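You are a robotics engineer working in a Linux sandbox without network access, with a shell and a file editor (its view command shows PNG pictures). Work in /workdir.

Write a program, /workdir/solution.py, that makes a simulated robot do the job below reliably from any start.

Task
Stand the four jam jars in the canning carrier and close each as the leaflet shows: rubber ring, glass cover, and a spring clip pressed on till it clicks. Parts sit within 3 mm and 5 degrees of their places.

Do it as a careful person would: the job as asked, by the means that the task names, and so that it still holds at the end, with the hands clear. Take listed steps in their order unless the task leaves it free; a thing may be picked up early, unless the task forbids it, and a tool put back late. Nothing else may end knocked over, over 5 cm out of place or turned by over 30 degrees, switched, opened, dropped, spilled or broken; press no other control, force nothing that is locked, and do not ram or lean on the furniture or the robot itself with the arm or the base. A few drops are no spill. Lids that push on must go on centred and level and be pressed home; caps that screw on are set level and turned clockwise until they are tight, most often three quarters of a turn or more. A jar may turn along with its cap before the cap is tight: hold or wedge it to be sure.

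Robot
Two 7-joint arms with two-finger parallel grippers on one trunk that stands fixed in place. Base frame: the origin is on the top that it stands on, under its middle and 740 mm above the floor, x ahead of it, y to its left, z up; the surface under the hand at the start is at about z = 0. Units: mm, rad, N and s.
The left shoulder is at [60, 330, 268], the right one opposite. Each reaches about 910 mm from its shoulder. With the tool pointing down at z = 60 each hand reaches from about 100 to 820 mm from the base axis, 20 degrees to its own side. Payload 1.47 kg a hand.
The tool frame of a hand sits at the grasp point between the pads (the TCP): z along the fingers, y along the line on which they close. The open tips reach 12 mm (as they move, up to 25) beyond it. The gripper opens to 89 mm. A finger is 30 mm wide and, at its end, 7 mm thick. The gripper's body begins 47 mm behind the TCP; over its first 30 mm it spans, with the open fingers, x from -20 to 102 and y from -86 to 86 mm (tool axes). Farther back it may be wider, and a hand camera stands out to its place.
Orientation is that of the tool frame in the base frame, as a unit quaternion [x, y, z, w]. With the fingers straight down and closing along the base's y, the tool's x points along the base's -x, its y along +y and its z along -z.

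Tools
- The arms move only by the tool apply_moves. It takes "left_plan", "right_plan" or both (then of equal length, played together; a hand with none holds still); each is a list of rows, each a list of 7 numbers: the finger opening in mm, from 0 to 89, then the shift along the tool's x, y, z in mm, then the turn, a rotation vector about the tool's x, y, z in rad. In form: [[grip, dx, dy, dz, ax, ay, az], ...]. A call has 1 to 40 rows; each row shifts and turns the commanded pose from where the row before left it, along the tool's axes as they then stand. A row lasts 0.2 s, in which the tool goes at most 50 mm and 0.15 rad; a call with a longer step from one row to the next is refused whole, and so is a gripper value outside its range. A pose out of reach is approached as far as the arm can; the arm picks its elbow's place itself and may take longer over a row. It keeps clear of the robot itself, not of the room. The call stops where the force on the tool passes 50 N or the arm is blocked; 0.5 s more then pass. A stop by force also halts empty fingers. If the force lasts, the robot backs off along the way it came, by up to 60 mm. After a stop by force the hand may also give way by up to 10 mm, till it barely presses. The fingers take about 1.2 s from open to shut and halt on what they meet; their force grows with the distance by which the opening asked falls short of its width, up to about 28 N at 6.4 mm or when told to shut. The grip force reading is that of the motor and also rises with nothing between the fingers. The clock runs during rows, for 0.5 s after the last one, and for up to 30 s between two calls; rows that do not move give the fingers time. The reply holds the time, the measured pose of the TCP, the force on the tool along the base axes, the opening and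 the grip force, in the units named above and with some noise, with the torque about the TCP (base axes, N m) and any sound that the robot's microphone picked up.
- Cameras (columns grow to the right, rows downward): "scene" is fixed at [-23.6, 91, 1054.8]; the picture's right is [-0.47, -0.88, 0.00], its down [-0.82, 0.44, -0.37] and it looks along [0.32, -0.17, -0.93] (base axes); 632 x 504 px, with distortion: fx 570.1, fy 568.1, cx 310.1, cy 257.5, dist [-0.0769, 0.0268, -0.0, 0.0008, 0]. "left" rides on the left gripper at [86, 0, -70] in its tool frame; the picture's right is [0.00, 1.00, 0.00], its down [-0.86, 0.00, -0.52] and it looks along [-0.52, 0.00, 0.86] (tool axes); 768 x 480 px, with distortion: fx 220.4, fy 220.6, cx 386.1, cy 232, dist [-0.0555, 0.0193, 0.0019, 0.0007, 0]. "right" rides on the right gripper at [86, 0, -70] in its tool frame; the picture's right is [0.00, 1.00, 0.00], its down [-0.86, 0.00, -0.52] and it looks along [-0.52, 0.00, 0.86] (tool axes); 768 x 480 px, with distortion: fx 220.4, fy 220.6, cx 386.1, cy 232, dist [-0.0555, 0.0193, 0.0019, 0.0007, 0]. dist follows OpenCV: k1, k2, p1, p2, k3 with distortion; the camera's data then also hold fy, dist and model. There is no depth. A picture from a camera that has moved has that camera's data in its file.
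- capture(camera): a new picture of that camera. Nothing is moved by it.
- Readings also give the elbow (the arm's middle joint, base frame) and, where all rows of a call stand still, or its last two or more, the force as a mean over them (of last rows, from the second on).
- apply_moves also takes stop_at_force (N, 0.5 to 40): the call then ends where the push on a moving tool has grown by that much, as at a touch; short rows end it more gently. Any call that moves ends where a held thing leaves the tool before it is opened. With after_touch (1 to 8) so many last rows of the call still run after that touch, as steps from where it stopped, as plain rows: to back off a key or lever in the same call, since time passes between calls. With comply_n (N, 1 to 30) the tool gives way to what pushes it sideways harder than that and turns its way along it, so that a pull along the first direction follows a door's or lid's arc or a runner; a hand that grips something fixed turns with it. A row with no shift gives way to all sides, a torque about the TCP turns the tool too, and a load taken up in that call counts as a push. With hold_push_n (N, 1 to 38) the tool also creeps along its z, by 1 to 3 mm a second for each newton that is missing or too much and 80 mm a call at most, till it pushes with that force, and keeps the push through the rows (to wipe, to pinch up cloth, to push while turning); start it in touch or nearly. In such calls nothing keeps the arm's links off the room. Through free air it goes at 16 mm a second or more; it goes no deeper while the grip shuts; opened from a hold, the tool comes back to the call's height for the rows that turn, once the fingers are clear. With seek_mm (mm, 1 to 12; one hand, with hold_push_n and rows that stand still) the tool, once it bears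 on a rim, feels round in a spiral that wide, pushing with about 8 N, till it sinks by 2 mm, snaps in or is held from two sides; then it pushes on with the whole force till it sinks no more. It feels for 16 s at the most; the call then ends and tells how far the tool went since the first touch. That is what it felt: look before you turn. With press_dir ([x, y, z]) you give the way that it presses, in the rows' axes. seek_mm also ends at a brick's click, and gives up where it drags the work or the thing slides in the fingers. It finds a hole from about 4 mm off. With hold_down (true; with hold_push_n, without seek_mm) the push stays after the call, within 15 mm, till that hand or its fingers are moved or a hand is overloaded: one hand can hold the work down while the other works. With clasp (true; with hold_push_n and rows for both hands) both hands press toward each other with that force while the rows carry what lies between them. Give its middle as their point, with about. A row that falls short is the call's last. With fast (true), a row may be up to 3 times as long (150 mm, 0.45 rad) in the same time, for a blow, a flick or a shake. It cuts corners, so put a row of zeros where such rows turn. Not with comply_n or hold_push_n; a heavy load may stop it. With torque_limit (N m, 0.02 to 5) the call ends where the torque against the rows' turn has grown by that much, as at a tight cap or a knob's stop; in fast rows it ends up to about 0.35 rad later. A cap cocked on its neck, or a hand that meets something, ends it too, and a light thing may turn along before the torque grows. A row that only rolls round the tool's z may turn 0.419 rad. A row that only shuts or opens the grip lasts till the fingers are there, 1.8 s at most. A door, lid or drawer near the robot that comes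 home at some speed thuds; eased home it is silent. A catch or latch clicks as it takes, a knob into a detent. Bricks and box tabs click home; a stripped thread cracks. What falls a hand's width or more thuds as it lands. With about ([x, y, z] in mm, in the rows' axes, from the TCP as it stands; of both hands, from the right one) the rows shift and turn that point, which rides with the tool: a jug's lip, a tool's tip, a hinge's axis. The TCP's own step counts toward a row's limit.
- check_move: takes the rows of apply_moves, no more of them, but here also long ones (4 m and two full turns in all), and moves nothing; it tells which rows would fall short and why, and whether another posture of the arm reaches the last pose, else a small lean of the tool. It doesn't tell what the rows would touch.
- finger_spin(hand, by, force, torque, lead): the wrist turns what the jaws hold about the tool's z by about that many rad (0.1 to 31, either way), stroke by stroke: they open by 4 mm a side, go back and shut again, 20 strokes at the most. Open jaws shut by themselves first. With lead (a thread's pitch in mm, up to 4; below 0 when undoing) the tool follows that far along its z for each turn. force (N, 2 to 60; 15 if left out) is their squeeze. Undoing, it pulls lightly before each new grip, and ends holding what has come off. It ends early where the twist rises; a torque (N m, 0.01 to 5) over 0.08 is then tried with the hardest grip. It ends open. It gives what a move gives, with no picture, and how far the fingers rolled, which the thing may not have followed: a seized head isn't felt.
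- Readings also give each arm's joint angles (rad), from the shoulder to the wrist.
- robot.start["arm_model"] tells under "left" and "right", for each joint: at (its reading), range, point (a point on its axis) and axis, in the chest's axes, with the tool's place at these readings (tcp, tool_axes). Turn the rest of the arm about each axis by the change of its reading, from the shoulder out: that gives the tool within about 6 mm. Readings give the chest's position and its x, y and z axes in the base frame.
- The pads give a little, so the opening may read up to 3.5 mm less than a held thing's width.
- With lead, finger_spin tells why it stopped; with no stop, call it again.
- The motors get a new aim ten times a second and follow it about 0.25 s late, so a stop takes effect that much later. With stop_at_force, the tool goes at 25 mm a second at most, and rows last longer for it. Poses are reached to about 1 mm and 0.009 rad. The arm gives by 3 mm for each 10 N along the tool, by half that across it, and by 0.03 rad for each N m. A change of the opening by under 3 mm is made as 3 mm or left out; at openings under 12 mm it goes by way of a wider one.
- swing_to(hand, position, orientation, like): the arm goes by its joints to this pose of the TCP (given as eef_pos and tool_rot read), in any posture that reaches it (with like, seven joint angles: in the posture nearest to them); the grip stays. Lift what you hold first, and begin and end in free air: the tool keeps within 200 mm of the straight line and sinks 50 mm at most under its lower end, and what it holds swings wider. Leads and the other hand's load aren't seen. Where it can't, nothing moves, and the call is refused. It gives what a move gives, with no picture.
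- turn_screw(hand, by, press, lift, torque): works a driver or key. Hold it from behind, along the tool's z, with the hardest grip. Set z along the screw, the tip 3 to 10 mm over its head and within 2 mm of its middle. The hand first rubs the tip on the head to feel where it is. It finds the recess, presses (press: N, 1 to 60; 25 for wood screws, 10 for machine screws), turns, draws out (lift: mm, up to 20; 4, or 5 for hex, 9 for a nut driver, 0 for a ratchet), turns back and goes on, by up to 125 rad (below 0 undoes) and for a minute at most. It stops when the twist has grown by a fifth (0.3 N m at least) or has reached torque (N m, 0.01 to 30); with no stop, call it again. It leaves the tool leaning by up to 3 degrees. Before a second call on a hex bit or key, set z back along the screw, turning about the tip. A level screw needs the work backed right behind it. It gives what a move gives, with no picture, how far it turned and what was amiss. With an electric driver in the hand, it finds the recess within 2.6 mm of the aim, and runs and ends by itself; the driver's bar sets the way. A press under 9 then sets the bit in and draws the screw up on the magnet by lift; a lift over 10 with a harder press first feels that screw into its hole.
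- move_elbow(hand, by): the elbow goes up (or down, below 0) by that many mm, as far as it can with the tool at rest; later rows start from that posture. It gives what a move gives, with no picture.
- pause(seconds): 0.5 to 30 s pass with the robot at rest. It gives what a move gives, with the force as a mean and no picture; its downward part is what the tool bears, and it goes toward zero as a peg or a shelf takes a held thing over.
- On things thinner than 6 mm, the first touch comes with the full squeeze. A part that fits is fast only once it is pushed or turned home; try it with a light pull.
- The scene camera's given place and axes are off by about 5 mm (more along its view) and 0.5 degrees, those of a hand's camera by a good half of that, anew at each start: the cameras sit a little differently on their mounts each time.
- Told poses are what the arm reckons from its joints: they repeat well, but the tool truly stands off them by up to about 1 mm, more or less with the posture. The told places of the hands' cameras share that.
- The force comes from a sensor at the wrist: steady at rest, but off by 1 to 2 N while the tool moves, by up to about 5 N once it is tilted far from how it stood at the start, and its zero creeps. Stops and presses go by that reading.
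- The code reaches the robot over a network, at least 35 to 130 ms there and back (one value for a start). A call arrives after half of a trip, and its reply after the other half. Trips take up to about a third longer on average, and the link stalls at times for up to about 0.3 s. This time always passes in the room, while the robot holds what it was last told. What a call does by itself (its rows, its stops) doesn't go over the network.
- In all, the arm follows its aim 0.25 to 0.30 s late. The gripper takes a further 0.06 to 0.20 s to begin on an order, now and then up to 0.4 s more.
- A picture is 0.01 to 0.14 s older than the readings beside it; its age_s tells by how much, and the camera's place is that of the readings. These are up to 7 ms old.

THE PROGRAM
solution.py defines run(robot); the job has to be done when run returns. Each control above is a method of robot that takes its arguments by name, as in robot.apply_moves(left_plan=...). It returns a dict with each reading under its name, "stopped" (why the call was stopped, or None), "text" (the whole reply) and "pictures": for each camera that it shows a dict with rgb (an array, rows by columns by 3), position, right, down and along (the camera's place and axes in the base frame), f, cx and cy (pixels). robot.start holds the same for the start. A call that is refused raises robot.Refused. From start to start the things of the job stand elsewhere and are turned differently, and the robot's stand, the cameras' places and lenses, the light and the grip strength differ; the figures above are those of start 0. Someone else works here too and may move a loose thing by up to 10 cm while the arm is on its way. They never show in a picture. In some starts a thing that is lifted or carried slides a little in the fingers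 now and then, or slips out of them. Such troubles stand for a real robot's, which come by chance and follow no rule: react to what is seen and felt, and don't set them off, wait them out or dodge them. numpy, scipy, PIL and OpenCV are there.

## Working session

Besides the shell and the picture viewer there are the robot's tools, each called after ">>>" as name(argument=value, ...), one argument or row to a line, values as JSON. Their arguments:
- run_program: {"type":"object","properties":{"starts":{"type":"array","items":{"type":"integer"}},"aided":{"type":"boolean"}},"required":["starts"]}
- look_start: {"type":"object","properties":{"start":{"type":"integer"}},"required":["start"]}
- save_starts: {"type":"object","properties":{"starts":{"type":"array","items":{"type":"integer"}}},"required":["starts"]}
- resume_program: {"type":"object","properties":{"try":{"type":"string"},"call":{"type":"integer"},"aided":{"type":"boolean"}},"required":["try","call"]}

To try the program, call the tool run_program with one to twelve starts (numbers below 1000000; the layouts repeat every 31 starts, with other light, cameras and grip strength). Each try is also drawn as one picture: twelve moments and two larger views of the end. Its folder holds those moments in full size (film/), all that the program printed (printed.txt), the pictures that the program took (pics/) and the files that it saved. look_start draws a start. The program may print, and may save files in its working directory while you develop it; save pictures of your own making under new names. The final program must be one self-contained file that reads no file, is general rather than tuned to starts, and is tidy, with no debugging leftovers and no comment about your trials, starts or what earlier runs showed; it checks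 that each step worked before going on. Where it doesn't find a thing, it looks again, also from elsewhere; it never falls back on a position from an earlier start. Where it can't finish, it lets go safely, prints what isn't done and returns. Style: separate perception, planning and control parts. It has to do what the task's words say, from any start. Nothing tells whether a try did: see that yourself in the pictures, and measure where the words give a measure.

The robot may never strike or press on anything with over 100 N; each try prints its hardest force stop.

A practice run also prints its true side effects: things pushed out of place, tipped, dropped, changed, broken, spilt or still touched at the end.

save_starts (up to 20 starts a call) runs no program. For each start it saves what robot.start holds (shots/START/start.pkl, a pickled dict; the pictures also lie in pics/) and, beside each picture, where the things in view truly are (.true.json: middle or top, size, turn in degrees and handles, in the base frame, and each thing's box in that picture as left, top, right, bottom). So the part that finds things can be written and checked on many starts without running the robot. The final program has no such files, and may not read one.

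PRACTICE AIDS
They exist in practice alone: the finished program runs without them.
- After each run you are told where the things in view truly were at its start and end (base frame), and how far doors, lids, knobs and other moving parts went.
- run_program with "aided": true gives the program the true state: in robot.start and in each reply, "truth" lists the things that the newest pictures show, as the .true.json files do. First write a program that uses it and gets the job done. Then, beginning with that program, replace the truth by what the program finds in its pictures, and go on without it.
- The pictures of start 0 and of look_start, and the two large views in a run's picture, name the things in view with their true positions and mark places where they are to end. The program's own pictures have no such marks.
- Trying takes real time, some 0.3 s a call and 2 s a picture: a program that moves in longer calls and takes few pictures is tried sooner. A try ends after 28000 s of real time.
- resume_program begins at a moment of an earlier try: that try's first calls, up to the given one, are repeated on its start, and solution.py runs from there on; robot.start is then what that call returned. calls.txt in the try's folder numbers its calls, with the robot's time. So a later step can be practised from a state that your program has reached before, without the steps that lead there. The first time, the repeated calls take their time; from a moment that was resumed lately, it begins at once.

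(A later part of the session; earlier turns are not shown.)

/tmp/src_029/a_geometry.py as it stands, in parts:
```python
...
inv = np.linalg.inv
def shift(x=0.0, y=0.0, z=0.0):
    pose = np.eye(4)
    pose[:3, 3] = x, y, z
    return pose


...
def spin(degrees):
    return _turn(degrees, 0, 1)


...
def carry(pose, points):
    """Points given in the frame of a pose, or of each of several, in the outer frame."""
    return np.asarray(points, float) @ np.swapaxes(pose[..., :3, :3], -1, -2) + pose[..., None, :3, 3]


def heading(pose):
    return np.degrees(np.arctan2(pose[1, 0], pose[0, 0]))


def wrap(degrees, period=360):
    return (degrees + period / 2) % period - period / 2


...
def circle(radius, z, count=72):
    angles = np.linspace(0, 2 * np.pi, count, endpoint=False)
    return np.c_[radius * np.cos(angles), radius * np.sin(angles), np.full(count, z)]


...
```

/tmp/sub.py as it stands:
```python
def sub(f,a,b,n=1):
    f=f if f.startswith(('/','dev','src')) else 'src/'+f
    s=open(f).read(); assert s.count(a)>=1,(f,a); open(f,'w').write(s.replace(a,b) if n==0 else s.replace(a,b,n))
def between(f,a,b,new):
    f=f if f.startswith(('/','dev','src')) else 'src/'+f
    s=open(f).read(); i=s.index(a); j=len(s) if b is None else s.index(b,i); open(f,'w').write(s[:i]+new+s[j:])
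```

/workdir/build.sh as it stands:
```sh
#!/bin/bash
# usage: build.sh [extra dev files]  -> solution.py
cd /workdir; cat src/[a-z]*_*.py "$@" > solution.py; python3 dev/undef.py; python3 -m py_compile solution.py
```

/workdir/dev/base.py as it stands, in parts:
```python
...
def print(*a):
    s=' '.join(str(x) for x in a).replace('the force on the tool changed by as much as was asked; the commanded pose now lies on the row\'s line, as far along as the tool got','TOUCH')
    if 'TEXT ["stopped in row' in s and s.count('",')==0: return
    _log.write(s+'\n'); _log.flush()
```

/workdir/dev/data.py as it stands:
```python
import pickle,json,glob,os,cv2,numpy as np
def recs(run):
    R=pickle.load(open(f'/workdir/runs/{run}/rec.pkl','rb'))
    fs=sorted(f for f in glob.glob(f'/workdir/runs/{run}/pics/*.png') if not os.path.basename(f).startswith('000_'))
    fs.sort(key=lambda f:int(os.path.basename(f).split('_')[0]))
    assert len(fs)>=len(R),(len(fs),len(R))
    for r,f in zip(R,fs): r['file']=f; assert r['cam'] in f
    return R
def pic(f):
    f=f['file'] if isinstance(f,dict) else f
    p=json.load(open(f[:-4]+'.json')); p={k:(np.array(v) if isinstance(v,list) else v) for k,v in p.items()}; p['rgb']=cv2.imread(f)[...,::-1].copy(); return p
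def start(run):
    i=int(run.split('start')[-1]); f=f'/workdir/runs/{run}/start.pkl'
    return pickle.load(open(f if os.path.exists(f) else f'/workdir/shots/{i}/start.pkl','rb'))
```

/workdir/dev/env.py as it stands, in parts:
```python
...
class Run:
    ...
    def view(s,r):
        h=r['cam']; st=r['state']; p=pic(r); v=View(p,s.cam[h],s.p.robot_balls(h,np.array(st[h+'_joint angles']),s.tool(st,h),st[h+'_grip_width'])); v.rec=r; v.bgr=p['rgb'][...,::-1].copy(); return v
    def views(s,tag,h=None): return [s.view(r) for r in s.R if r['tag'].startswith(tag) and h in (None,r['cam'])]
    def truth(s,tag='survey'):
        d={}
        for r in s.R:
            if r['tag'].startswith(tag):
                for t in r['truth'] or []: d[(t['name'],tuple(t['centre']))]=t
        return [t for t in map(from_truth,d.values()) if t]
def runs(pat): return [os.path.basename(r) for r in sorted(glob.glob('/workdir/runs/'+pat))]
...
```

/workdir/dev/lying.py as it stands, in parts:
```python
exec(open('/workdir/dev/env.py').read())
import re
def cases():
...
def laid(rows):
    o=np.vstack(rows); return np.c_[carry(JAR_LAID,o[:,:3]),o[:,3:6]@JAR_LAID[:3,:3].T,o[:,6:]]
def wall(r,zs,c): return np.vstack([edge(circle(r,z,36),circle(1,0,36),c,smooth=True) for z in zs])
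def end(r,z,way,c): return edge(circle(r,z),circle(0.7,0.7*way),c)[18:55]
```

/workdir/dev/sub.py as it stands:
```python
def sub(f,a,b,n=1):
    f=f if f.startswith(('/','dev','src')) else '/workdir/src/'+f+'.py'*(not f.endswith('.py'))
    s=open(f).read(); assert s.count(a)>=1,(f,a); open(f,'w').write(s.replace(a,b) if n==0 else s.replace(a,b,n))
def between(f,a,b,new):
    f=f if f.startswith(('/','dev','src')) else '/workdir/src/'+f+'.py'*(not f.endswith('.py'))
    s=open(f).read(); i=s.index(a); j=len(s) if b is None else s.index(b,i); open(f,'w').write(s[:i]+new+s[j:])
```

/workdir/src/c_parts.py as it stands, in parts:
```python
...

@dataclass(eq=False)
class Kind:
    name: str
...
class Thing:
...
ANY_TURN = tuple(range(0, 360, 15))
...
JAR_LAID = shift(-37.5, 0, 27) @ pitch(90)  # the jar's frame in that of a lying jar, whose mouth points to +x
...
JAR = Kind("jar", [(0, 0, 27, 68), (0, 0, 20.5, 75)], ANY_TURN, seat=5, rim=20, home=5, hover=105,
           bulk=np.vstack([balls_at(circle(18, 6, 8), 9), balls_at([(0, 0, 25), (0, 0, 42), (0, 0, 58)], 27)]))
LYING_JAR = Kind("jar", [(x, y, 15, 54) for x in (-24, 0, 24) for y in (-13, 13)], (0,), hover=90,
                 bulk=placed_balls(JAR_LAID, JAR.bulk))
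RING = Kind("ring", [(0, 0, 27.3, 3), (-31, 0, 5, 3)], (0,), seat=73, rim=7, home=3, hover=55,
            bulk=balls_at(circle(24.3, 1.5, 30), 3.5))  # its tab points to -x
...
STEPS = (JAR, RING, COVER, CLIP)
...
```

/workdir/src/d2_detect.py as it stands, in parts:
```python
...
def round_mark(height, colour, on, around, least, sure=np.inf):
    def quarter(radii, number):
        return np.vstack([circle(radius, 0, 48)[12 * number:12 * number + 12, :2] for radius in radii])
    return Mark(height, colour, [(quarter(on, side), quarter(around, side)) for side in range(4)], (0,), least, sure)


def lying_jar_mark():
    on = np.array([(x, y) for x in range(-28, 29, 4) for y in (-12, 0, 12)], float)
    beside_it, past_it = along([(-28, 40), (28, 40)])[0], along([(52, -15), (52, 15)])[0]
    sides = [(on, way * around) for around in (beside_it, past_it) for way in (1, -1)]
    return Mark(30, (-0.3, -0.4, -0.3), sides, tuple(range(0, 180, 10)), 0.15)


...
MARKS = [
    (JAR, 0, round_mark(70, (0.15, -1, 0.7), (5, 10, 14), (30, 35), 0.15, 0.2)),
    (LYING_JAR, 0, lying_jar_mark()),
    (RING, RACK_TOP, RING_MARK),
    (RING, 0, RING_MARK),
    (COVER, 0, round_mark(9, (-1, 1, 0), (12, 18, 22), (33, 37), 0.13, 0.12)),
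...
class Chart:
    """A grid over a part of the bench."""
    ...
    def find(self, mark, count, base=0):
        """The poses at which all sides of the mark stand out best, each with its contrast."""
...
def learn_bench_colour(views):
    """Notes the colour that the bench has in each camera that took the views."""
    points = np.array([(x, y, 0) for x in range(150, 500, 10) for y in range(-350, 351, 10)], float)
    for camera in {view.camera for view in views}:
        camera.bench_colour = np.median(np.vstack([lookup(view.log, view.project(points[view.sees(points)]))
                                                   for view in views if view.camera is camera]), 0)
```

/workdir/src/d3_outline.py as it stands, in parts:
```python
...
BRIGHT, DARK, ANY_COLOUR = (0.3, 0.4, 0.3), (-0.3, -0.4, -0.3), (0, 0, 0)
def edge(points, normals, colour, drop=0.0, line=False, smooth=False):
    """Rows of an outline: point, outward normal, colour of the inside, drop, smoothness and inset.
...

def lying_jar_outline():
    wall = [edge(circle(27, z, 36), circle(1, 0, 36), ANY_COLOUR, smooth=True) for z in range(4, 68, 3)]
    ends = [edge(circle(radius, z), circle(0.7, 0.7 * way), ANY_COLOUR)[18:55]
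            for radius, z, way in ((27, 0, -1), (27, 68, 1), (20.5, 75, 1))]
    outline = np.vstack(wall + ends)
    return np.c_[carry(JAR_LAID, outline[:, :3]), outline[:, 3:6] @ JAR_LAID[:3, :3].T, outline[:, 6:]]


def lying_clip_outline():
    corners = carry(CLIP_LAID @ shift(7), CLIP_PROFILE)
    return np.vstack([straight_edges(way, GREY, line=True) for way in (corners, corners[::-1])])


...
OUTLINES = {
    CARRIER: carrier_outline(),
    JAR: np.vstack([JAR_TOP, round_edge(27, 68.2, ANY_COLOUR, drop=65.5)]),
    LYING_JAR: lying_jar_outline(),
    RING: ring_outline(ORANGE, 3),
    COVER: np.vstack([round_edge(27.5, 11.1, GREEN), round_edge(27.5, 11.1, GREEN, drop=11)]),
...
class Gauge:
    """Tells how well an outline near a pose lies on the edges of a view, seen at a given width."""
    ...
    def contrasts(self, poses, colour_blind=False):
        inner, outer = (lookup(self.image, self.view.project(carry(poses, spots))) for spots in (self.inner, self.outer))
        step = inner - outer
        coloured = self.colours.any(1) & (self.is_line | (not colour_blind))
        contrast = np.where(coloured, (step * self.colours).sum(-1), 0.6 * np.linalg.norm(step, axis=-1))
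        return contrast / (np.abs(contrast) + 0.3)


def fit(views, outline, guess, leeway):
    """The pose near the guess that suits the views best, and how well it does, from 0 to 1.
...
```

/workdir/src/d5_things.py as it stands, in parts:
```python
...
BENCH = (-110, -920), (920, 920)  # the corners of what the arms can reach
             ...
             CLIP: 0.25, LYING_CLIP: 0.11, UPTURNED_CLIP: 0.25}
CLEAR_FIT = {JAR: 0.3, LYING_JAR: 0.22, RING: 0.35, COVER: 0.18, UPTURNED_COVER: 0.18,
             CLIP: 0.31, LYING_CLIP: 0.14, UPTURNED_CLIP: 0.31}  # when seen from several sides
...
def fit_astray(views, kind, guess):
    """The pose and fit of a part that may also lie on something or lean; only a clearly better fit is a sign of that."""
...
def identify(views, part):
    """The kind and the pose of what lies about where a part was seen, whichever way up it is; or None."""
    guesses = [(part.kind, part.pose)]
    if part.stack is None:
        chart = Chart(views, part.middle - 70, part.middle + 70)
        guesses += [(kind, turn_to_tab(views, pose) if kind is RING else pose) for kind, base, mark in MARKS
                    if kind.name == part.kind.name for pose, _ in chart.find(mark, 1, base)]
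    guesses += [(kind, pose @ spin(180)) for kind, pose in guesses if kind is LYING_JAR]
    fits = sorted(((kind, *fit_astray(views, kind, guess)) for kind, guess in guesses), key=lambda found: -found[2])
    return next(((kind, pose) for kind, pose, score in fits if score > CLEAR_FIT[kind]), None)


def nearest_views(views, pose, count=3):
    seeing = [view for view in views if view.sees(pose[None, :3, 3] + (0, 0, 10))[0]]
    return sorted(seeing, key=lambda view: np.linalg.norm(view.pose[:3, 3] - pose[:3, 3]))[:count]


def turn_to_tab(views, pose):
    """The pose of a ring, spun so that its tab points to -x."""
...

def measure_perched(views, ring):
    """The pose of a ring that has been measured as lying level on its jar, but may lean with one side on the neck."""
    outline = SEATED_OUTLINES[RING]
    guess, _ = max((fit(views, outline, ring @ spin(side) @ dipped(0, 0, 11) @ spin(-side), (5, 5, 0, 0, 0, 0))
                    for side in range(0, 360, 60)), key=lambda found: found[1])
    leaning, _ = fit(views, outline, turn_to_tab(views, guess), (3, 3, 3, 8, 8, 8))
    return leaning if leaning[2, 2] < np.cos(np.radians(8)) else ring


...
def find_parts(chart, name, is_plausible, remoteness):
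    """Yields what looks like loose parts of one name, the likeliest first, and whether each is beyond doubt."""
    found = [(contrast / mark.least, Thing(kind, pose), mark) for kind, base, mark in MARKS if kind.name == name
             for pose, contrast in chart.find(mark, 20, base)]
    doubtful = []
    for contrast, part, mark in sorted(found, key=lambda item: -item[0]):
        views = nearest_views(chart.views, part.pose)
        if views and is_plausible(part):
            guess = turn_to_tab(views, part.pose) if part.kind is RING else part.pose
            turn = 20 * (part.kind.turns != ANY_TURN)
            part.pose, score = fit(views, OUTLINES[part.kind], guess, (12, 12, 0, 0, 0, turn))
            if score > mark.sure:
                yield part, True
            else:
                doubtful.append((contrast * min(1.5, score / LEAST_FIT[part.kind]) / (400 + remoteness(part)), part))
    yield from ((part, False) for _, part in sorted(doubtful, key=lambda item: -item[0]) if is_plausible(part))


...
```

View /workdir/view/a.png

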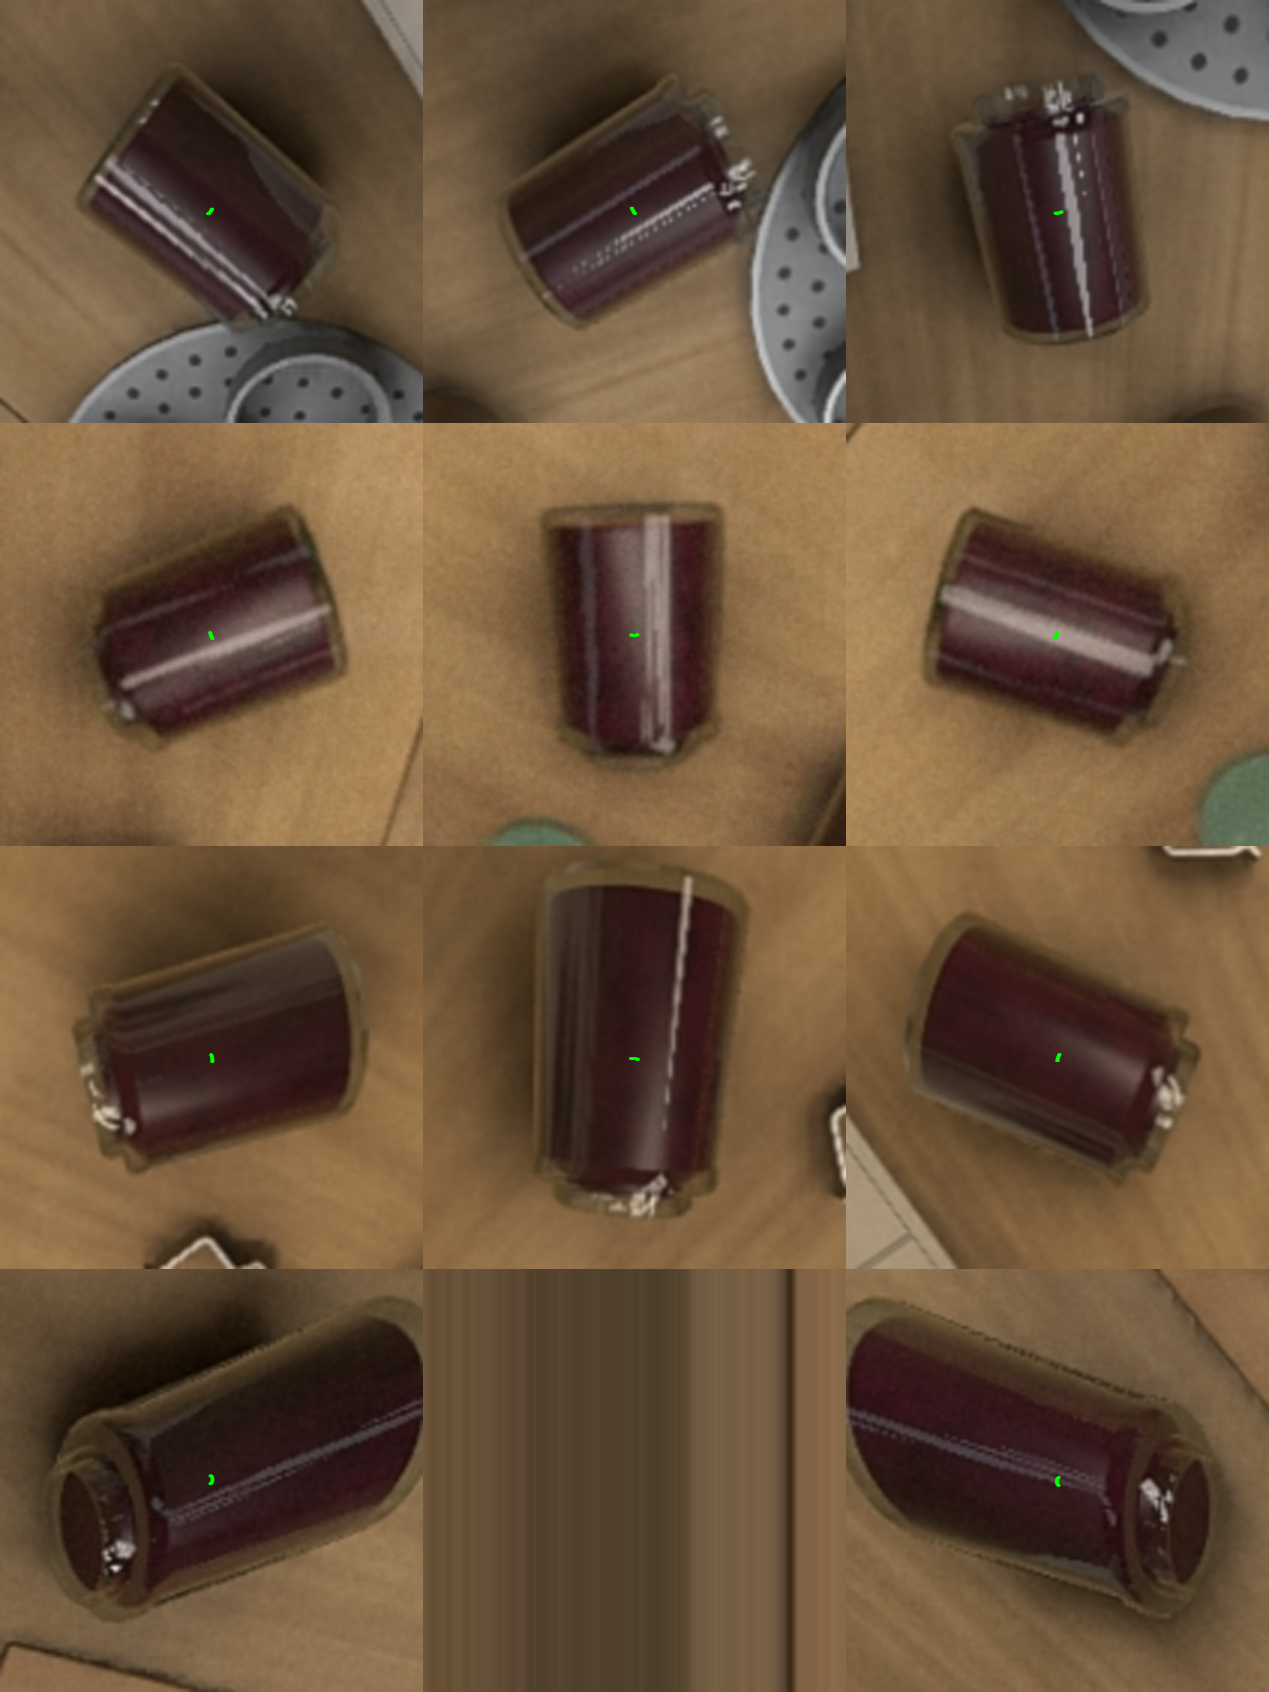

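```bash
cd /workdir; cat > /tmp/t6.py <<'EOF'
exec(open('/workdir/dev/lying.py').read())
C=cases()
base=laid([wall(24.3,range(5,65,3),DARK),end(24.3,3.5,-1,DARK),end(24.3,65,1,DARK),end(18,70,1,DARK)])
# poses from truth position and refined heading
P=[]
for name,V,p,g in C:
    V=[v for v in V]
    q,s=fit(V,base,p,(1.5,1.5,0,0,0,25)); P.append(q)
def sc(O):
    out=[]
    for (name,V,p,g),q in zip(C,P):
        c=[Gauge(v,O,q,0.9) for v in V]; c=[k for k in c if k.share_seen>0.15]
        out.append(np.hstack([k.contrasts(q[None]) for k in c]).mean())
    return np.mean(out)
print('wall',[(r,round(sc(laid([wall(r,range(8,60,3),DARK)])),3)) for r in np.arange(22,29,0.5)])
print('neck',[(r,round(sc(laid([wall(r,[70,72,74],DARK)])),3)) for r in np.arange(16,23,0.5)])
for r in (24,27):
    print('base',r,[(z,round(sc(laid([end(r,z,-1,DARK)])),3)) for z in np.arange(-2,9,1)])
for r in (18,20.5,24,27):
    print('top',r,[(z,round(sc(laid([end(r,z,1,DARK)])),3)) for z in np.arange(61,79,1)])
EOF
python3 /tmp/t6.py 2>&1 | sed 's/np.float[0-9]*//g; s/np.int64//g; s/[()]//g'
```

```text
wall [22.0, 0.285, 22.5, 0.341, 23.0, 0.392, 23.5, 0.434, 24.0, 0.461, 24.5, 0.466, 25.0, 0.442, 25.5, 0.392, 26.0, 0.307, 26.5, 0.203, 27.0, 0.111, 27.5, 0.046, 28.0, 0.002, 28.5, -0.004]
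neck [16.0, 0.124, 16.5, 0.143, 17.0, 0.162, 17.5, 0.163, 18.0, 0.153, 18.5, 0.146, 19.0, 0.159, 19.5, 0.188, 20.0, 0.207, 20.5, 0.209, 21.0, 0.198, 21.5, 0.18, 22.0, 0.156, 22.5, 0.137]
base 24 [-2, 0.142, -1, 0.2, 0, 0.201, 1, 0.121, 2, 0.137, 3, 0.312, 4, 0.425, 5, 0.355, 6, 0.19, 7, 0.123, 8, 0.117]
base 27 [-2, 0.086, -1, 0.135, 0, 0.187, 1, 0.175, 2, 0.146, 3, 0.208, 4, 0.31, 5, 0.325, 6, 0.252, 7, 0.178, 8, 0.143]
top 18 [61, -0.084, 62, -0.084, 63, -0.043, 64, 0.033, 65, 0.117, 66, 0.176, 67, 0.205, 68, 0.247, 69, 0.296, 70, 0.27, 71, 0.172, 72, 0.073, 73, 0.025, 74, 0.081, 75, 0.169, 76, 0.189, 77, 0.147, 78, 0.098]
top 20.5 [61, -0.02, 62, 0.015, 63, 0.105, 64, 0.19, 65, 0.234, 66, 0.227, 67, 0.211, 68, 0.219, 69, 0.235, 70, 0.207, 71, 0.149, 72, 0.111, 73, 0.143, 74, 0.192, 75, 0.187, 76, 0.124, 77, 0.076, 78, 0.051]
top 24 [61, 0.16, 62, 0.181, 63, 0.205, 64, 0.215, 65, 0.184, 66, 0.151, 67, 0.157, 68, 0.214, 69, 0.255, 70, 0.22, 71, 0.151, 72, 0.124, 73, 0.118, 74, 0.101, 75, 0.077, 76, 0.05, 77, 0.038, 78, 0.032]
top 27 [61, 0.155, 62, 0.133, 63, 0.138, 64, 0.151, 65, 0.167, 66, 0.207, 67, 0.253, 68, 0.273, 69, 0.233, 70, 0.152, 71, 0.101, 72, 0.085, 73, 0.074, 74, 0.059, 75, 0.044, 76, 0.036, 77, 0.033, 78, 0.023]
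```

```bash
cd /workdir; cat > /tmp/t7.py <<'EOF'
exec(open('/workdir/dev/lying.py').read())
C=cases()
W=wall(24.2,range(6,64,4),DARK)
var={
'a':[W,end(24.2,3.8,-1,DARK),end(18,69.3,1,DARK),end(27,68,1,DARK),end(20.5,74.5,1,DARK),end(27,-0.3,-1,DARK),wall(20.5,[70,72,74],DARK)],
'b':[W,end(24.2,3.8,-1,DARK),end(24.2,3.8,-1,DARK),end(18,69.3,1,DARK),end(24.2,64,1,DARK),end(20.5,74.5,1,DARK),wall(20.5,[70,72,74],DARK)],
'c':[W,end(24.2,3.8,-1,DARK),end(18,69.3,1,DARK),end(27,68,1,DARK),end(20.5,74.5,1,ANY_COLOUR),wall(20.5,[70,71,72,73,74],ANY_COLOUR)],
}
for k,rows in var.items():
    O=laid(rows); out=[]
    for name,V,p,g in C:
        q,s=fit(V,O,p,(8,8,0,0,0,25)); q2,s2=fit(V,O,q@spin(180),(8,8,0,0,0,5))
        out.append((s,s-s2,np.linalg.norm((inv(q)@p)[:2,3])))
    out=np.array(out); print(k,'score',out[:,0].min().round(3),out[:,0].mean().round(3),'margin',np.sort(out[:,1]).round(3),'err',out[:,2].max().round(1),flush=True)
EOF
time python3 /tmp/t7.py 2>&1
```

```text
a score 0.27 0.313 margin [-0.03  0.03  0.04  0.04  0.04  0.04  0.04  0.04  0.05  0.05  0.05  0.05  0.06  0.06  0.06  0.06  0.07  0.08  0.08  0.09] err 1.9
b score 0.29 0.34 margin [-0.    0.03  0.04  0.05  0.06  0.06  0.07  0.07  0.08  0.08  0.08  0.09  0.09  0.1   0.1   0.11  0.11  0.11  0.12  0.13] err 3.4
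c score 0.308 0.354 margin [-0.03  0.    0.01  0.02  0.03  0.03  0.03  0.03  0.03  0.05  0.05  0.05  0.06  0.06  0.07  0.07  0.07  0.08  0.08  0.09] err 1.9
real	1m0.855s
user	0m52.747s
sys	0m8.523s
```

```bash
cd /workdir; python3 - <<'EOF'
exec(open('/workdir/dev/sub.py').read())
between('d3_outline','def lying_jar_outline():','def lying_clip_outline():','''def lying_jar_outline():
    """The dark jam, and the neck of the glass round it, which tells the mouth from the base."""
    walls = [edge(circle(radius, z, 36), circle(1, 0, 36), DARK, smooth=True)
             for radius, heights in ((24.2, range(6, 64, 4)), (20.5, (70, 72, 74))) for z in heights]
    ends = [edge(circle(radius, z), circle(0.7, 0.7 * way), DARK)[18:55]
            for radius, z, way in 2 * [(24.2, 3.8, -1)] + [(24.2, 64, 1), (18, 69.3, 1), (20.5, 74.5, 1)]]
    outline = np.vstack(walls + ends)
    return np.c_[carry(JAR_LAID, outline[:, :3]), outline[:, 3:6] @ JAR_LAID[:3, :3].T, outline[:, 6:]]


''')
sub('d5_things','''        guesses += [(kind, turn_to_tab(views, pose) if kind is RING else pose) for kind, base, mark in MARKS
                    if kind.name == part.kind.name for pose, _ in chart.find(mark, 1, base)]
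''','''        guesses += [(kind, turned_aright(views, kind, pose)) for kind, base, mark in MARKS
                    if kind.name == part.kind.name for pose, _ in chart.find(mark, 1, base)]
''')
sub('d5_things','''            guess = turn_to_tab(views, part.pose) if part.kind is RING else part.pose
            turn = 20 * (part.kind.turns != ANY_TURN)
''','''            guess = turn_to_tab(views, part.pose) if part.kind is RING else part.pose
            turn = 20 * (part.kind.turns != ANY_TURN)
''')
sub('d5_things','''def measure_perched(''','''def turned_aright(views, kind, pose):
    """The pose of a mark, turned as the part lies if the mark does not tell that well."""
    if kind is LYING_JAR:
        return fit(views, OUTLINES[kind], pose, (12, 12, 0, 0, 0, 90))[0]
    return turn_to_tab(views, pose) if kind is RING else pose


def measure_perched(''')
EOF
cat dev/sub.py; sed -n 1,200p src/d5_things.py | grep -n "lying_clip_outline" ; grep -n "def lying_clip_outline" src/d3_outline.py; ./build.sh dev/hooks.py dev/live.py; cat dev/env.py; ls runs | tail -30
```

```text
def sub(f,a,b,n=1):
    f=f if f.startswith(('/','dev','src')) else '/workdir/src/'+f+'.py'*(not f.endswith('.py'))
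    s=open(f).read(); assert s.count(a)>=1,(f,a); open(f,'w').write(s.replace(a,b) if n==0 else s.replace(a,b,n))
def between(f,a,b,new):
    f=f if f.startswith(('/','dev','src')) else '/workdir/src/'+f+'.py'*(not f.endswith('.py'))
    s=open(f).read(); i=s.index(a); j=len(s) if b is None else s.index(b,i); open(f,'w').write(s[:i]+new+s[j:])
45:def lying_clip_outline():
import os,glob,time,sys
os.chdir('/tmp'); sys.path[:0]=['/workdir/dev','/workdir']
from vw import grid,zoom
from data import *
exec(''.join(open(f).read() for f in sorted(glob.glob('/workdir/src/[a-z]*_*.py'))))
exec(open('/workdir/dev/hooks.py').read())
DEBUG=False
np.set_printoptions(precision=2,suppress=True,linewidth=170)
class Run:
    def __init__(s,run):
        s.name=run; s.R=recs(run); s.start=start(run); s.w=World(); s.p=Planner(s.start,s.w)
        for h in HANDS: s.p.rest(h,s.p.parking[h][1])
        s.cam={h:HandCamera(pic(f'/workdir/runs/{run}/pics/000_{h}.png'),s.tool(s.start,h)) for h in HANDS}
        f=f'/workdir/runs/{run}/cal.pkl'
        if os.path.exists(f):
            for h,c in pickle.load(open(f,'rb')).items(): s.cam[h].correction=c
    def tool(s,st,h): return rigid(st[h+'_eef_pos'],Rotation.from_quat(st[h+'_tool_rot']))
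    def view(s,r):
        h=r['cam']; st=r['state']; p=pic(r); v=View(p,s.cam[h],s.p.robot_balls(h,np.array(st[h+'_joint angles']),s.tool(st,h),st[h+'_grip_width'])); v.rec=r; v.bgr=p['rgb'][...,::-1].copy(); return v
    def views(s,tag,h=None): return [s.view(r) for r in s.R if r['tag'].startswith(tag) and h in (None,r['cam'])]
    def truth(s,tag='survey'):
        d={}
        for r in s.R:
            if r['tag'].startswith(tag):
                for t in r['truth'] or []: d[(t['name'],tuple(t['centre']))]=t
        return [t for t in map(from_truth,d.values()) if t]
def runs(pat): return [os.path.basename(r) for r in sorted(glob.glob('/workdir/runs/'+pat))]
def overlay(v,outline,pose,f=3,half=60,col=(0,255,0)):
    g=Gauge(v,outline,pose,0.0001); P=v.project(carry(pose,g.inner)); c=v.project(carry(pose,outline[:,:3])).mean(0).round()
    im=zoom(cv2.getRectSubPix(v.bgr,(2*half+1,2*half+1),tuple(map(float,c))),f)
    for p in ((P-c+half+0.5)*f-0.5): cv2.circle(im,(int(p[0]*16),int(p[1]*16)),10,col,-1,cv2.LINE_AA,4)
    return im
def old(r,n):
    a,b=n.split('/'); L=pickle.load(open(f'/workdir/runs/{a}_start0/{b}.pkl','rb')); h=list(L['pictures'])[0]; p=L['pictures'][h]
    tool=told_pose(p)@inv(r.cam[h].mount); v=View(p,r.cam[h],placed_balls(tool,hand_balls(L.get(h+'_grip_width',60)))); v.bgr=p['rgb'][...,::-1].copy(); v.truth=L.get('truth'); return v
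026_start124
026_start128
026_start129
026_start130
027_start131
027_start134
027_start135
027_start136
027_start139
027_start140
027_start150
027_start153
028_start157
028_start159
028_start161
028_start166
029_start157
029_start159
029_start161
029_start166
030_start157
030_start159
030_start161
030_start170
030_start171
030_start172
031_start170
031_start171
031_start172
031_start173
```

```bash
cd /workdir; cat > /tmp/t8.py <<'EOF'
exec(open('/workdir/dev/lying.py').read())
out=[]
for name in runs('031*'):
    r=Run(name); learn_bench_colour(r.views('survey'))
C=cases()
def ident(views, part):
    guesses = [(part.kind, part.pose)]
    chart = Chart(views, part.middle - 70, part.middle + 70)
    guesses += [(kind, turned_aright(views, kind, pose)) for kind, base, mark in MARKS
                    if kind.name == part.kind.name for pose, _ in chart.find(mark, 1, base)]
    guesses += [(kind, pose @ spin(180)) for kind, pose in guesses if kind is LYING_JAR]
    return [(kind, *fit_astray(views, kind, guess)) for kind, guess in guesses]
for name,V,p,g in C:
    t=time.time()
    F=ident(V,Thing(JAR,g if g is not None else shift(*p[:2,3])@shift(8,6)))
    k,q,s=max(F,key=lambda f:f[2])
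    print(name,len(V),[('L' if k is LYING_JAR else 'J',round(s,2)) for k,q,s in F],'L' if k is LYING_JAR else 'J',(inv(p)@q)[:3,3],round(wrap(heading(q)-heading(p))),round(np.degrees(np.arccos(q[2,2]))),round(time.time()-t,1),flush=True)
EOF
time python3 /tmp/t8.py 2>&1
```

```text
170:92 3 [('J', 0.29), ('J', 0.29), ('L', 0.21), ('L', 0.18)] J [ 0.4  11.33  0.  ] 75 0 12.5
170:129 3 [('J', 0.18), ('J', 0.24), ('L', 0.3), ('L', 0.23)] L [-0.48  1.71  0.  ] -5 0 13.6
170:166 3 [('J', 0.28), ('J', 0.29), ('L', 0.25), ('L', 0.36)] L [1.57 1.08 0.  ] -3 0 14.7
170:229 4 [('J', 0.22), ('J', 0.25), ('L', 0.22), ('L', 0.33)] L [-0.92 -0.94  0.  ] -5 0 17.3
170:248 4 [('J', 0.27), ('J', 0.27), ('L', 0.25), ('L', 0.35)] L [1.13 1.56 0.  ] -3 0 18.5
170:264 4 [('J', 0.26), ('J', 0.27), ('L', 0.25), ('L', 0.29)] L [1.13 1.43 0.  ] -6 0 19.2
171:92 3 [('J', 0.27), ('J', 0.28), ('L', 0.38), ('L', 0.31)] L [1.09 0.28 0.  ] -3 0 14.1
171:127 3 [('J', 0.27), ('J', 0.28), ('L', 0.31), ('L', 0.28)] L [-3.47 -0.2   0.  ] 1 0 12.3
171:165 3 [('J', 0.24), ('J', 0.24), ('L', 0.3), ('L', 0.38)] L [ 1.17 -0.48  0.  ] -6 0 14.1
171:237 4 [('J', 0.28), ('J', 0.28), ('L', 0.3), ('L', 0.26)] L [ 0.91 -0.42  0.  ] 0 0 19.3
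171:253 4 [('J', 0.25), ('J', 0.26), ('L', 0.26), ('L', 0.33)] L [0.04 0.79 0.  ] -6 0 22.0
171:271 4 [('J', 0.24), ('J', 0.24), ('L', 0.34), ('L', 0.28)] L [ 1.24 -0.01  0.  ] -4 0 22.3
172:92 3 [('J', 0.27), ('J', 0.27), ('L', 0.37), ('L', 0.24)] L [-0.24 -0.17  0.  ] 2 0 12.7
172:127 3 [('J', 0.26), ('J', 0.26), ('L', 0.38), ('L', 0.3)] L [-0.29  0.28  0.  ] -5 0 12.0
172:163 3 [('J', 0.3), ('J', 0.3), ('L', 0.27), ('L', 0.35)] L [1.22 0.03 0.  ] 8 0 12.6
172:229 4 [('J', 0.27), ('J', 0.28), ('L', 0.33), ('L', 0.23)] L [-0.4  -0.38  0.  ] 2 0 17.2
172:245 4 [('J', 0.26), ('J', 0.26), ('L', 0.36), ('L', 0.29)] L [-0.36  0.23  0.  ] -5 0 15.7
/tmp/t8.py:17: RuntimeWarning: invalid value encountered in arccos
  print(name,len(V),[('L' if k is LYING_JAR else 'J',round(s,2)) for k,q,s in F],'L' if k is LYING_JAR else 'J',(inv(p)@q)[:3,3],round(wrap(heading(q)-heading(p))),round(np.degrees(np.arccos(q[2,2]))),round(time.time()-t,1),flush=True)
Traceback (most recent call last):
  File "/tmp/t8.py", line 17, in <module>
    print(name,len(V),[('L' if k is LYING_JAR else 'J',round(s,2)) for k,q,s in F],'L' if k is LYING_JAR else 'J',(inv(p)@q)[:3,3],round(wrap(heading(q)-heading(p))),round(np.degrees(np.arccos(q[2,2]))),round(time.time()-t,1),flush=True)
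                                                                                                                                                                      ~~~~~^^^^^^^^^^^^^^^^^^^^^^^^^^^^^^^
ValueError: cannot convert float NaN to integer
real	5m1.630s
user	4m24.666s
sys	0m22.836s
```

```bash
cd /workdir; cat > /tmp/t9.py <<'EOF'
exec(open('/workdir/dev/lying.py').read())
C=cases()
for name,V,p,g in C:
    c=(g if g is not None else p@shift(8,6))[:2,3]
    chart=Chart(V,c-70,c+70)
    print(name,[(k is LYING_JAR,(inv(p)@q)[:2,3].round(),round(wrap(heading(q)-heading(p))),round(float(s),2)) for k,b,m in MARKS[:2] for q,s in chart.find(m,1,b)], None if g is None else (inv(p)@g)[:2,3].round())
# standing jars
for name in runs('031*'):
    r=Run(name); learn_bench_colour(r.views('survey'))
    print(name,sorted({x['tag'] for x in r.R})[:40])
EOF
time python3 /tmp/t9.py 2>&1
```

```text
170:92 [(False, array([ 1., 10.]), 75, 0.2), (True, array([-3., 32.]), 175, 0.62)] None
170:129 [(False, array([ 1., 31.]), 135, 0.25), (True, array([-6., 17.]), -85, 0.66)] None
170:166 [(False, array([2., 6.]), 120, 0.27), (True, array([-1., 12.]), -180, 0.7)] None
170:229 [(False, array([-6., -0.]), 135, 0.28), (True, array([-13.,   4.]), -175, 0.59)] [-6. 18.]
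170:248 [(False, array([ 3., 10.]), 120, 0.26), (True, array([-2., 13.]), -180, 0.72)] [-4. 17.]
170:264 [(False, array([ 1., 11.]), 75, 0.21), (True, array([-2., 17.]), -155, 0.59)] [ 0. -2.]
171:92 [(False, array([-4.,  1.]), -105, 0.24), (True, array([12.,  2.]), -5, 0.52)] None
171:127 [(False, array([-5., -1.]), -120, 0.26), (True, array([ 9., -6.]), 10, 0.6)] None
171:165 [(False, array([4., 2.]), 135, 0.32), (True, array([-6., -5.]), 145, 0.67)] None
171:237 [(False, array([-7., -5.]), -120, 0.26), (True, array([ 9., -8.]), 0, 0.64)] [ -2. -11.]
171:253 [(False, array([-5.,  2.]), 135, 0.3), (True, array([-12.,  -8.]), 175, 0.66)] [  1. -13.]
171:271 [(False, array([ -3., -23.]), -105, 0.18), (True, array([-1., -5.]), -5, 0.57)] [ -3. -23.]
172:92 [(False, array([-5.,  4.]), -105, 0.25), (True, array([ -4., -11.]), 5, 0.66)] None
172:127 [(False, array([-6., -1.]), -135, 0.3), (True, array([ -4., -10.]), -5, 0.78)] None
172:163 [(False, array([0., 6.]), 75, 0.26), (True, array([ 2., 13.]), -155, 0.66)] None
172:229 [(False, array([-6., -3.]), -105, 0.24), (True, array([-11., -12.]), 5, 0.66)] [ -1. -24.]
172:245 [(False, array([-7., -1.]), -135, 0.26), (True, array([-11.,  -8.]), -15, 0.72)] [-4.  2.]
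172:261 [(False, array([2., 6.]), 75, 0.23), (True, array([-2., 12.]), -165, 0.69)] [-6. -3.]
173:91 [(False, array([17.,  1.]), -120, 0.29), (True, array([-3., -2.]), 0, 0.8)] None
173:180 [(False, array([-4., -6.]), -120, 0.26), (True, array([ -8., -10.]), 0, 0.79)] [2. 4.]
031_start170 ['lying', 'near0', 'near1', 'near2', 'survey', 'work']
031_start171 ['lying', 'near0', 'near1', 'near2', 'survey', 'work']
031_start172 ['lying', 'near0', 'near1', 'near2', 'survey', 'work']
031_start173 ['lying', 'near0', 'survey', 'work']
real	0m15.400s
user	0m14.071s
sys	0m1.232s
```

```bash
cd /workdir; cat > /tmp/t9.py <<'EOF'
exec(open('/workdir/dev/lying.py').read())
C=cases()
charts=[]
for name,V,p,g in C:
    c=(g if g is not None else p@shift(8,6))[:2,3]
    charts.append(Chart(V,c-70,c+70))
for col in ((0.15,-1,0.7),(0.15,-1,0.55),(0.3,-1,0.55),(0.4,-1,0.5)):
  for h in (27,35):
    m=replace(MARKS[1][2],colour=col,height=h,least=0.02); o=[]
    for ch,(name,V,p,g) in zip(charts,C):
        q,s=ch.find(m,1,0)[0]
        o.append((np.linalg.norm((inv(p)@q)[:2,3]),abs(wrap(2*(heading(q)-heading(p))))/2,s))
    o=np.array(o); print(col,h,np.sort(o[:,0]).round()[-6:],np.sort(o[:,1]).round()[-6:],o[:,2].min().round(2),o[:,2].mean().round(2))
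EOF
time python3 /tmp/t9.py 2>&1
```

```text
(0.15, -1, 0.7) 27 [6. 6. 7. 8. 9. 9.] [15. 15. 15. 15. 25. 25.] 0.27 0.35
(0.15, -1, 0.7) 35 [5. 5. 5. 5. 5. 6.] [10. 15. 15. 15. 15. 25.] 0.27 0.35
(0.15, -1, 0.55) 27 [ 7.  8. 10. 10. 13. 15.] [15. 20. 20. 35. 45. 75.] 0.31 0.4
(0.15, -1, 0.55) 35 [ 8.  9. 11. 12. 12. 12.] [15. 15. 20. 35. 35. 85.] 0.31 0.41
(0.3, -1, 0.55) 27 [ 6.  7.  7.  8.  9. 12.] [15. 15. 15. 20. 35. 35.] 0.25 0.32
(0.3, -1, 0.55) 35 [4. 5. 5. 6. 6. 7.] [15. 15. 20. 35. 35. 35.] 0.25 0.33
(0.4, -1, 0.5) 27 [6. 7. 7. 8. 9. 9.] [15. 15. 15. 20. 35. 35.] 0.22 0.29
(0.4, -1, 0.5) 35 [4. 4. 5. 5. 6. 7.] [10. 15. 15. 15. 15. 25.] 0.23 0.3
real	0m19.569s
user	0m18.957s
sys	0m0.714s
```

```bash
cd /workdir; python3 - <<'EOF'
exec(open('/workdir/dev/sub.py').read())
sub('d2_detect','return Mark(30, (-0.3, -0.4, -0.3), sides, tuple(range(0, 180, 10)), 0.15)','return Mark(35, JAM, sides, tuple(range(0, 180, 10)), 0.2)')
sub('d2_detect','round_mark(70, (0.15, -1, 0.7), (5, 10, 14)','round_mark(70, JAM, (5, 10, 14)')
sub('d2_detect','''@dataclass
class Mark:''','''JAM = (0.15, -1, 0.7)


@dataclass
class Mark:''')
sub('d5_things','(12, 12, 0, 0, 0, 90))[0]','(8, 8, 0, 0, 0, 45))[0]')
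EOF
cat > /tmp/t10.py <<'EOF'
exec(open('/workdir/dev/env.py').read())
import itertools
for name in runs('031*'):
    r=Run(name); learn_bench_colour(r.views('survey')[:12])
    groups=[list(g) for k,g in itertools.groupby(r.R,lambda x:x['tag']) if k=='survey']
    for G in groups[:5]:
        V=[r.view(x) for x in G]
        T={tuple(t['centre']):t for x in G for t in x['truth'] or [] if 'jar' in t['name'] and 'cover' not in t['name']}
        chart=Chart(V,*BENCH); found=[(k,q,c) for k,b,m in MARKS[:2] for q,c in chart.find(m,10,b)]
        for c,t in T.items():
            if c[2]>41: continue
            row=[]
            for k,q,con in found:
                if np.hypot(*(q[:2,3]-c[:2]))<35:
                    p,s=fit(nearest_views(V,q),OUTLINES[k],q,(12,12,0,0,0,20*(k is LYING_JAR)))
                    row.append(('L' if k is LYING_JAR else 'J',round(float(con),2),round(s,2),round(np.hypot(*(p[:2,3]-c[:2])))))
            print(name[-3:],G[0]['n'],t['name'],c[2],row,flush=True)
EOF
time python3 /tmp/t10.py 2>&1 | tail -70
```

```text
170 8 fresh jam jar 38.0 [('J', 0.24, 0.27, 4), ('L', 0.2, 0.12, 11)]
170 8 fresh jam jar 38.0 [('J', 0.17, 0.37, 3)]
170 8 fresh jam jar 38.0 [('J', 0.32, 0.3, 4), ('L', 0.27, 0.16, 6)]
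170 8 fresh jam jar 38.0 [('J', 0.39, 0.34, 3), ('L', 0.26, 0.09, 12)]
171 6 fresh jam jar 38.0 [('J', 0.26, 0.26, 1)]
171 6 fresh jam jar 38.0 [('J', 0.33, 0.35, 1), ('L', 0.23, 0.13, 16)]
171 6 fresh jam jar 38.0 [('J', 0.28, 0.4, 1), ('L', 0.24, 0.16, 9)]
171 6 fresh jam jar 38.0 [('J', 0.34, 0.27, 2)]
172 6 fresh jam jar 38.0 [('J', 0.21, 0.21, 8)]
172 6 fresh jam jar 38.0 [('J', 0.42, 0.3, 1), ('L', 0.32, 0.17, 1)]
172 6 fresh jam jar 38.0 [('J', 0.35, 0.31, 1), ('L', 0.2, 0.13, 17)]
172 6 fresh jam jar 38.0 [('J', 0.23, 0.29, 1)]
173 7 fresh jam jar 38.0 [('J', 0.36, 0.38, 2), ('L', 0.21, 0.12, 23)]
173 7 fresh jam jar 38.0 [('J', 0.37, 0.41, 0), ('L', 0.25, 0.15, 7)]
173 7 fresh jam jar 38.0 [('J', 0.37, 0.37, 3)]
173 7 fresh jam jar 38.0 [('J', 0.49, 0.43, 2), ('L', 0.34, 0.18, 14)]
real	0m32.129s
user	0m36.987s
sys	0m1.100s
```

```bash
cd /workdir; cat > /tmp/t10.py <<'EOF'
exec(open('/workdir/dev/env.py').read())
import itertools
for name in runs('031*'):
    r=Run(name); learn_bench_colour(r.views('survey')[:12])
    groups=[list(g) for k,g in itertools.groupby(r.R,lambda x:x['tag']!='survey' and x['state'][x['cam']+'_eef_pos'][2]>320) if k]
    groups=[g for g in groups if len(g)>=10]
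    for G in groups[:3]:
        V=[r.view(x) for x in G]
        T={tuple(t['centre']):t for x in G for t in x['truth'] or [] if 'jar' in t['name'] and 'cover' not in t['name']}
        chart=Chart(V,*BENCH); found=[(k,q,c) for k,b,m in MARKS[:2] for q,c in chart.find(m,10,b)]
        for c,t in T.items():
            if c[2]>41: continue
            row=[]
            for k,q,con in found:
                if np.hypot(*(q[:2,3]-c[:2]))<35:
                    p,s=fit(nearest_views(V,q),OUTLINES[k],q,(12,12,0,0,0,20*(k is LYING_JAR)))
                    row.append(('L' if k is LYING_JAR else 'J',round(float(con),2),round(s,2),round(np.hypot(*(p[:2,3]-c[:2])))))
            print(name[-3:],G[0]['n'],t['name'],c[2],row,flush=True)
EOF
time python3 /tmp/t10.py 2>&1 | tail -70
```

```text
170 179 fresh jam jar 27.0 [('J', 0.18, 0.23, 2), ('L', 0.3, 0.18, 4)]
170 179 fresh jam jar 38.0 [('J', 0.21, 0.36, 3)]
170 179 fresh jam jar 27.0 [('J', 0.19, 0.25, 17), ('L', 0.28, 0.17, 5)]
170 179 fresh jam jar 27.0 [('J', 0.18, 0.23, 19), ('L', 0.28, 0.2, 7)]
170 523 fresh jam jar 38.0 [('J', 0.18, 0.2, 4), ('L', 0.2, 0.11, 7)]
170 523 fresh jam jar 27.0 [('J', 0.18, 0.24, 12), ('L', 0.28, 0.18, 3)]
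170 604 fresh jam jar 38.0 [('J', 0.18, 0.2, 4), ('L', 0.2, 0.09, 8)]
170 604 fresh jam jar 27.0 [('J', 0.18, 0.25, 12), ('L', 0.28, 0.19, 3)]
171 178 fresh jam jar 38.0 [('J', 0.29, 0.27, 2), ('L', 0.24, 0.1, 23)]
171 178 fresh jam jar 27.0 [('J', 0.24, 0.23, 23), ('L', 0.31, 0.26, 2)]
171 178 fresh jam jar 27.0 [('J', 0.2, 0.24, 14), ('L', 0.37, 0.27, 3)]
171 178 fresh jam jar 27.0 [('J', 0.22, 0.25, 11), ('L', 0.34, 0.25, 0)]
172 176 fresh jam jar 27.0 [('J', 0.2, 0.2, 4), ('L', 0.35, 0.27, 1)]
172 176 fresh jam jar 27.0 [('J', 0.18, 0.24, 6), ('L', 0.31, 0.22, 5)]
172 176 fresh jam jar 27.0 [('J', 0.24, 0.25, 25), ('L', 0.29, 0.23, 18)]
172 176 fresh jam jar 38.0 [('J', 0.26, 0.29, 1), ('L', 0.21, 0.12, 5)]
172 479 fresh jam jar 27.0 [('J', 0.18, 0.24, 2), ('L', 0.31, 0.21, 2)]
172 580 fresh jam jar 38.0 [('J', 0.39, 0.23, 1), ('L', 0.27, 0.14, 3)]
173 130 fresh jam jar 38.0 [('J', 0.42, 0.37, 1), ('L', 0.29, 0.19, 8)]
173 130 fresh jam jar 38.0 [('J', 0.4, 0.44, 1), ('L', 0.32, 0.15, 8)]
173 130 fresh jam jar 27.0 [('J', 0.25, 0.23, 5), ('L', 0.41, 0.31, 3)]
173 130 fresh jam jar 38.0 [('J', 0.43, 0.44, 2), ('L', 0.32, 0.17, 4)]
real	0m48.944s
user	0m59.550s
sys	0m1.020s
```

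```bash
cd /workdir; python3 - <<'EOF'
exec(open('/workdir/dev/sub.py').read())
sub('d2_detect','tuple(range(0, 180, 10)), 0.2)','tuple(range(0, 180, 10)), 0.17)')
sub('d5_things','CLEAR_FIT = {JAR: 0.3, LYING_JAR: 0.22,','CLEAR_FIT = {JAR: 0.3, LYING_JAR: 0.26,')
sub('d5_things','''            if score > mark.sure:
''','''            if score > mark.sure and all(np.linalg.norm(part.middle - rival.middle) > 40 for _, rival in doubtful):
''')
EOF
cat > /tmp/t11.py <<'EOF'
exec(open('/workdir/dev/env.py').read())
for name in runs('028*')+runs('030*')[3:]+runs('031*')[3:]:
    r=Run(name); V=r.views('survey')[:12]; learn_bench_colour(V); chart=Chart(V,*BENCH); T=r.truth()
    out=[]
    for k in STEPS:
        got=[]; 
        for part,sure in find_parts(chart,k.name,lambda p: all(np.linalg.norm(p.middle-g.middle)>40 for g,_ in got),lambda p:0):
            got.append((part,sure))
            if len(got)==4: break
        out.append(k.name+':'+''.join('S' if s else 'd' for _,s in got))
    print(name,out,flush=True)
EOF
time python3 /tmp/t11.py 2>&1 | tail; cat dev/ex_topple.py; cat dev/topple_starts.txt
```

```text
028_start157 ['jar:SSSS', 'ring:SSSS', 'cover:SSSS', 'clip:SSSS']
028_start159 ['jar:SSSS', 'ring:SSSS', 'cover:SSSS', 'clip:SSSS']
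028_start161 ['jar:SSSS', 'ring:SSSS', 'cover:SSSS', 'clip:SSSd']
028_start166 ['jar:SSSS', 'ring:SSSS', 'cover:SSSS', 'clip:SSSd']
030_start170 ['jar:SSSS', 'ring:SSSS', 'cover:SSSS', 'clip:SSSS']
030_start171 ['jar:SSSS', 'ring:SSSS', 'cover:SSSS', 'clip:SSSd']
030_start172 ['jar:SSSS', 'ring:SSSS', 'cover:SSSS', 'clip:SSSS']
031_start173 ['jar:SSSS', 'ring:SSSS', 'cover:SSSS', 'clip:SSSS']

# ---- toppled jars ----
if start_number() in eval(open('/workdir/dev/topple_starts.txt').read()):
    RIGHTING_GRIPS[JAR]=[replace(GRIPS[JAR][0],let_go=shift(-27+40,0,1.5)@pitch(-47)@shift(27),beyond=0)]
    @_wrap(Planner,'route')
    def _(old,p,hand,start,goal,opening,kind=None,hold=None):
        return old(p,hand,start,goal,opening,replace(JAR) if kind is JAR and _TOPPLING else kind,hold)
    _TOPPLING=[1]
    @_wrap(Job,'fill')
    def _(old,job,kind):
        w,p=job.world,job.planner; spots=[]
        for n in range(3):
            move=cheapest(p.moves([t for t in w.loose if t.kind is JAR],p.bench_places(JAR),righting=True))
            if not move: break
            log('TOPPLE',move.hand,move.place.pose[:2,3],heading(move.place.pose))
            try: job.carry_out(move)
            except Trouble: job.free_hand(move); continue
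            w.loose.pop(); arm=job.arms[move.hand]; SPY.tag='near%d'%n
            arm.look_around(move.place.pose[:2,3],200,(0,))
            T=[t for t in SPY.truth if 'jar' in t['name'] and t['tilt']>45]; log('LYING',T)
            if T:
                t=min(T,key=lambda t:np.hypot(*(t['centre'][:2]-move.place.pose[:2,3])))
                w.loose.append(Thing(LYING_JAR,shift(*t['centre'][:2])@spin(heading(move.place.pose)+180)))
                arm.look_around(np.array(t['centre'][:2]),174,(70,0,-70))
            SPY.tag='work'
        _TOPPLING.clear(); SPY.tag='lying'; views=job.survey(OVERVIEW); SPY.tag='work'
        job.take_stock(views); old(job,kind); raise Trouble('enough')
[170,171,172,173]
real	3m45.431s
user	4m25.249s
sys	0m2.654s
```

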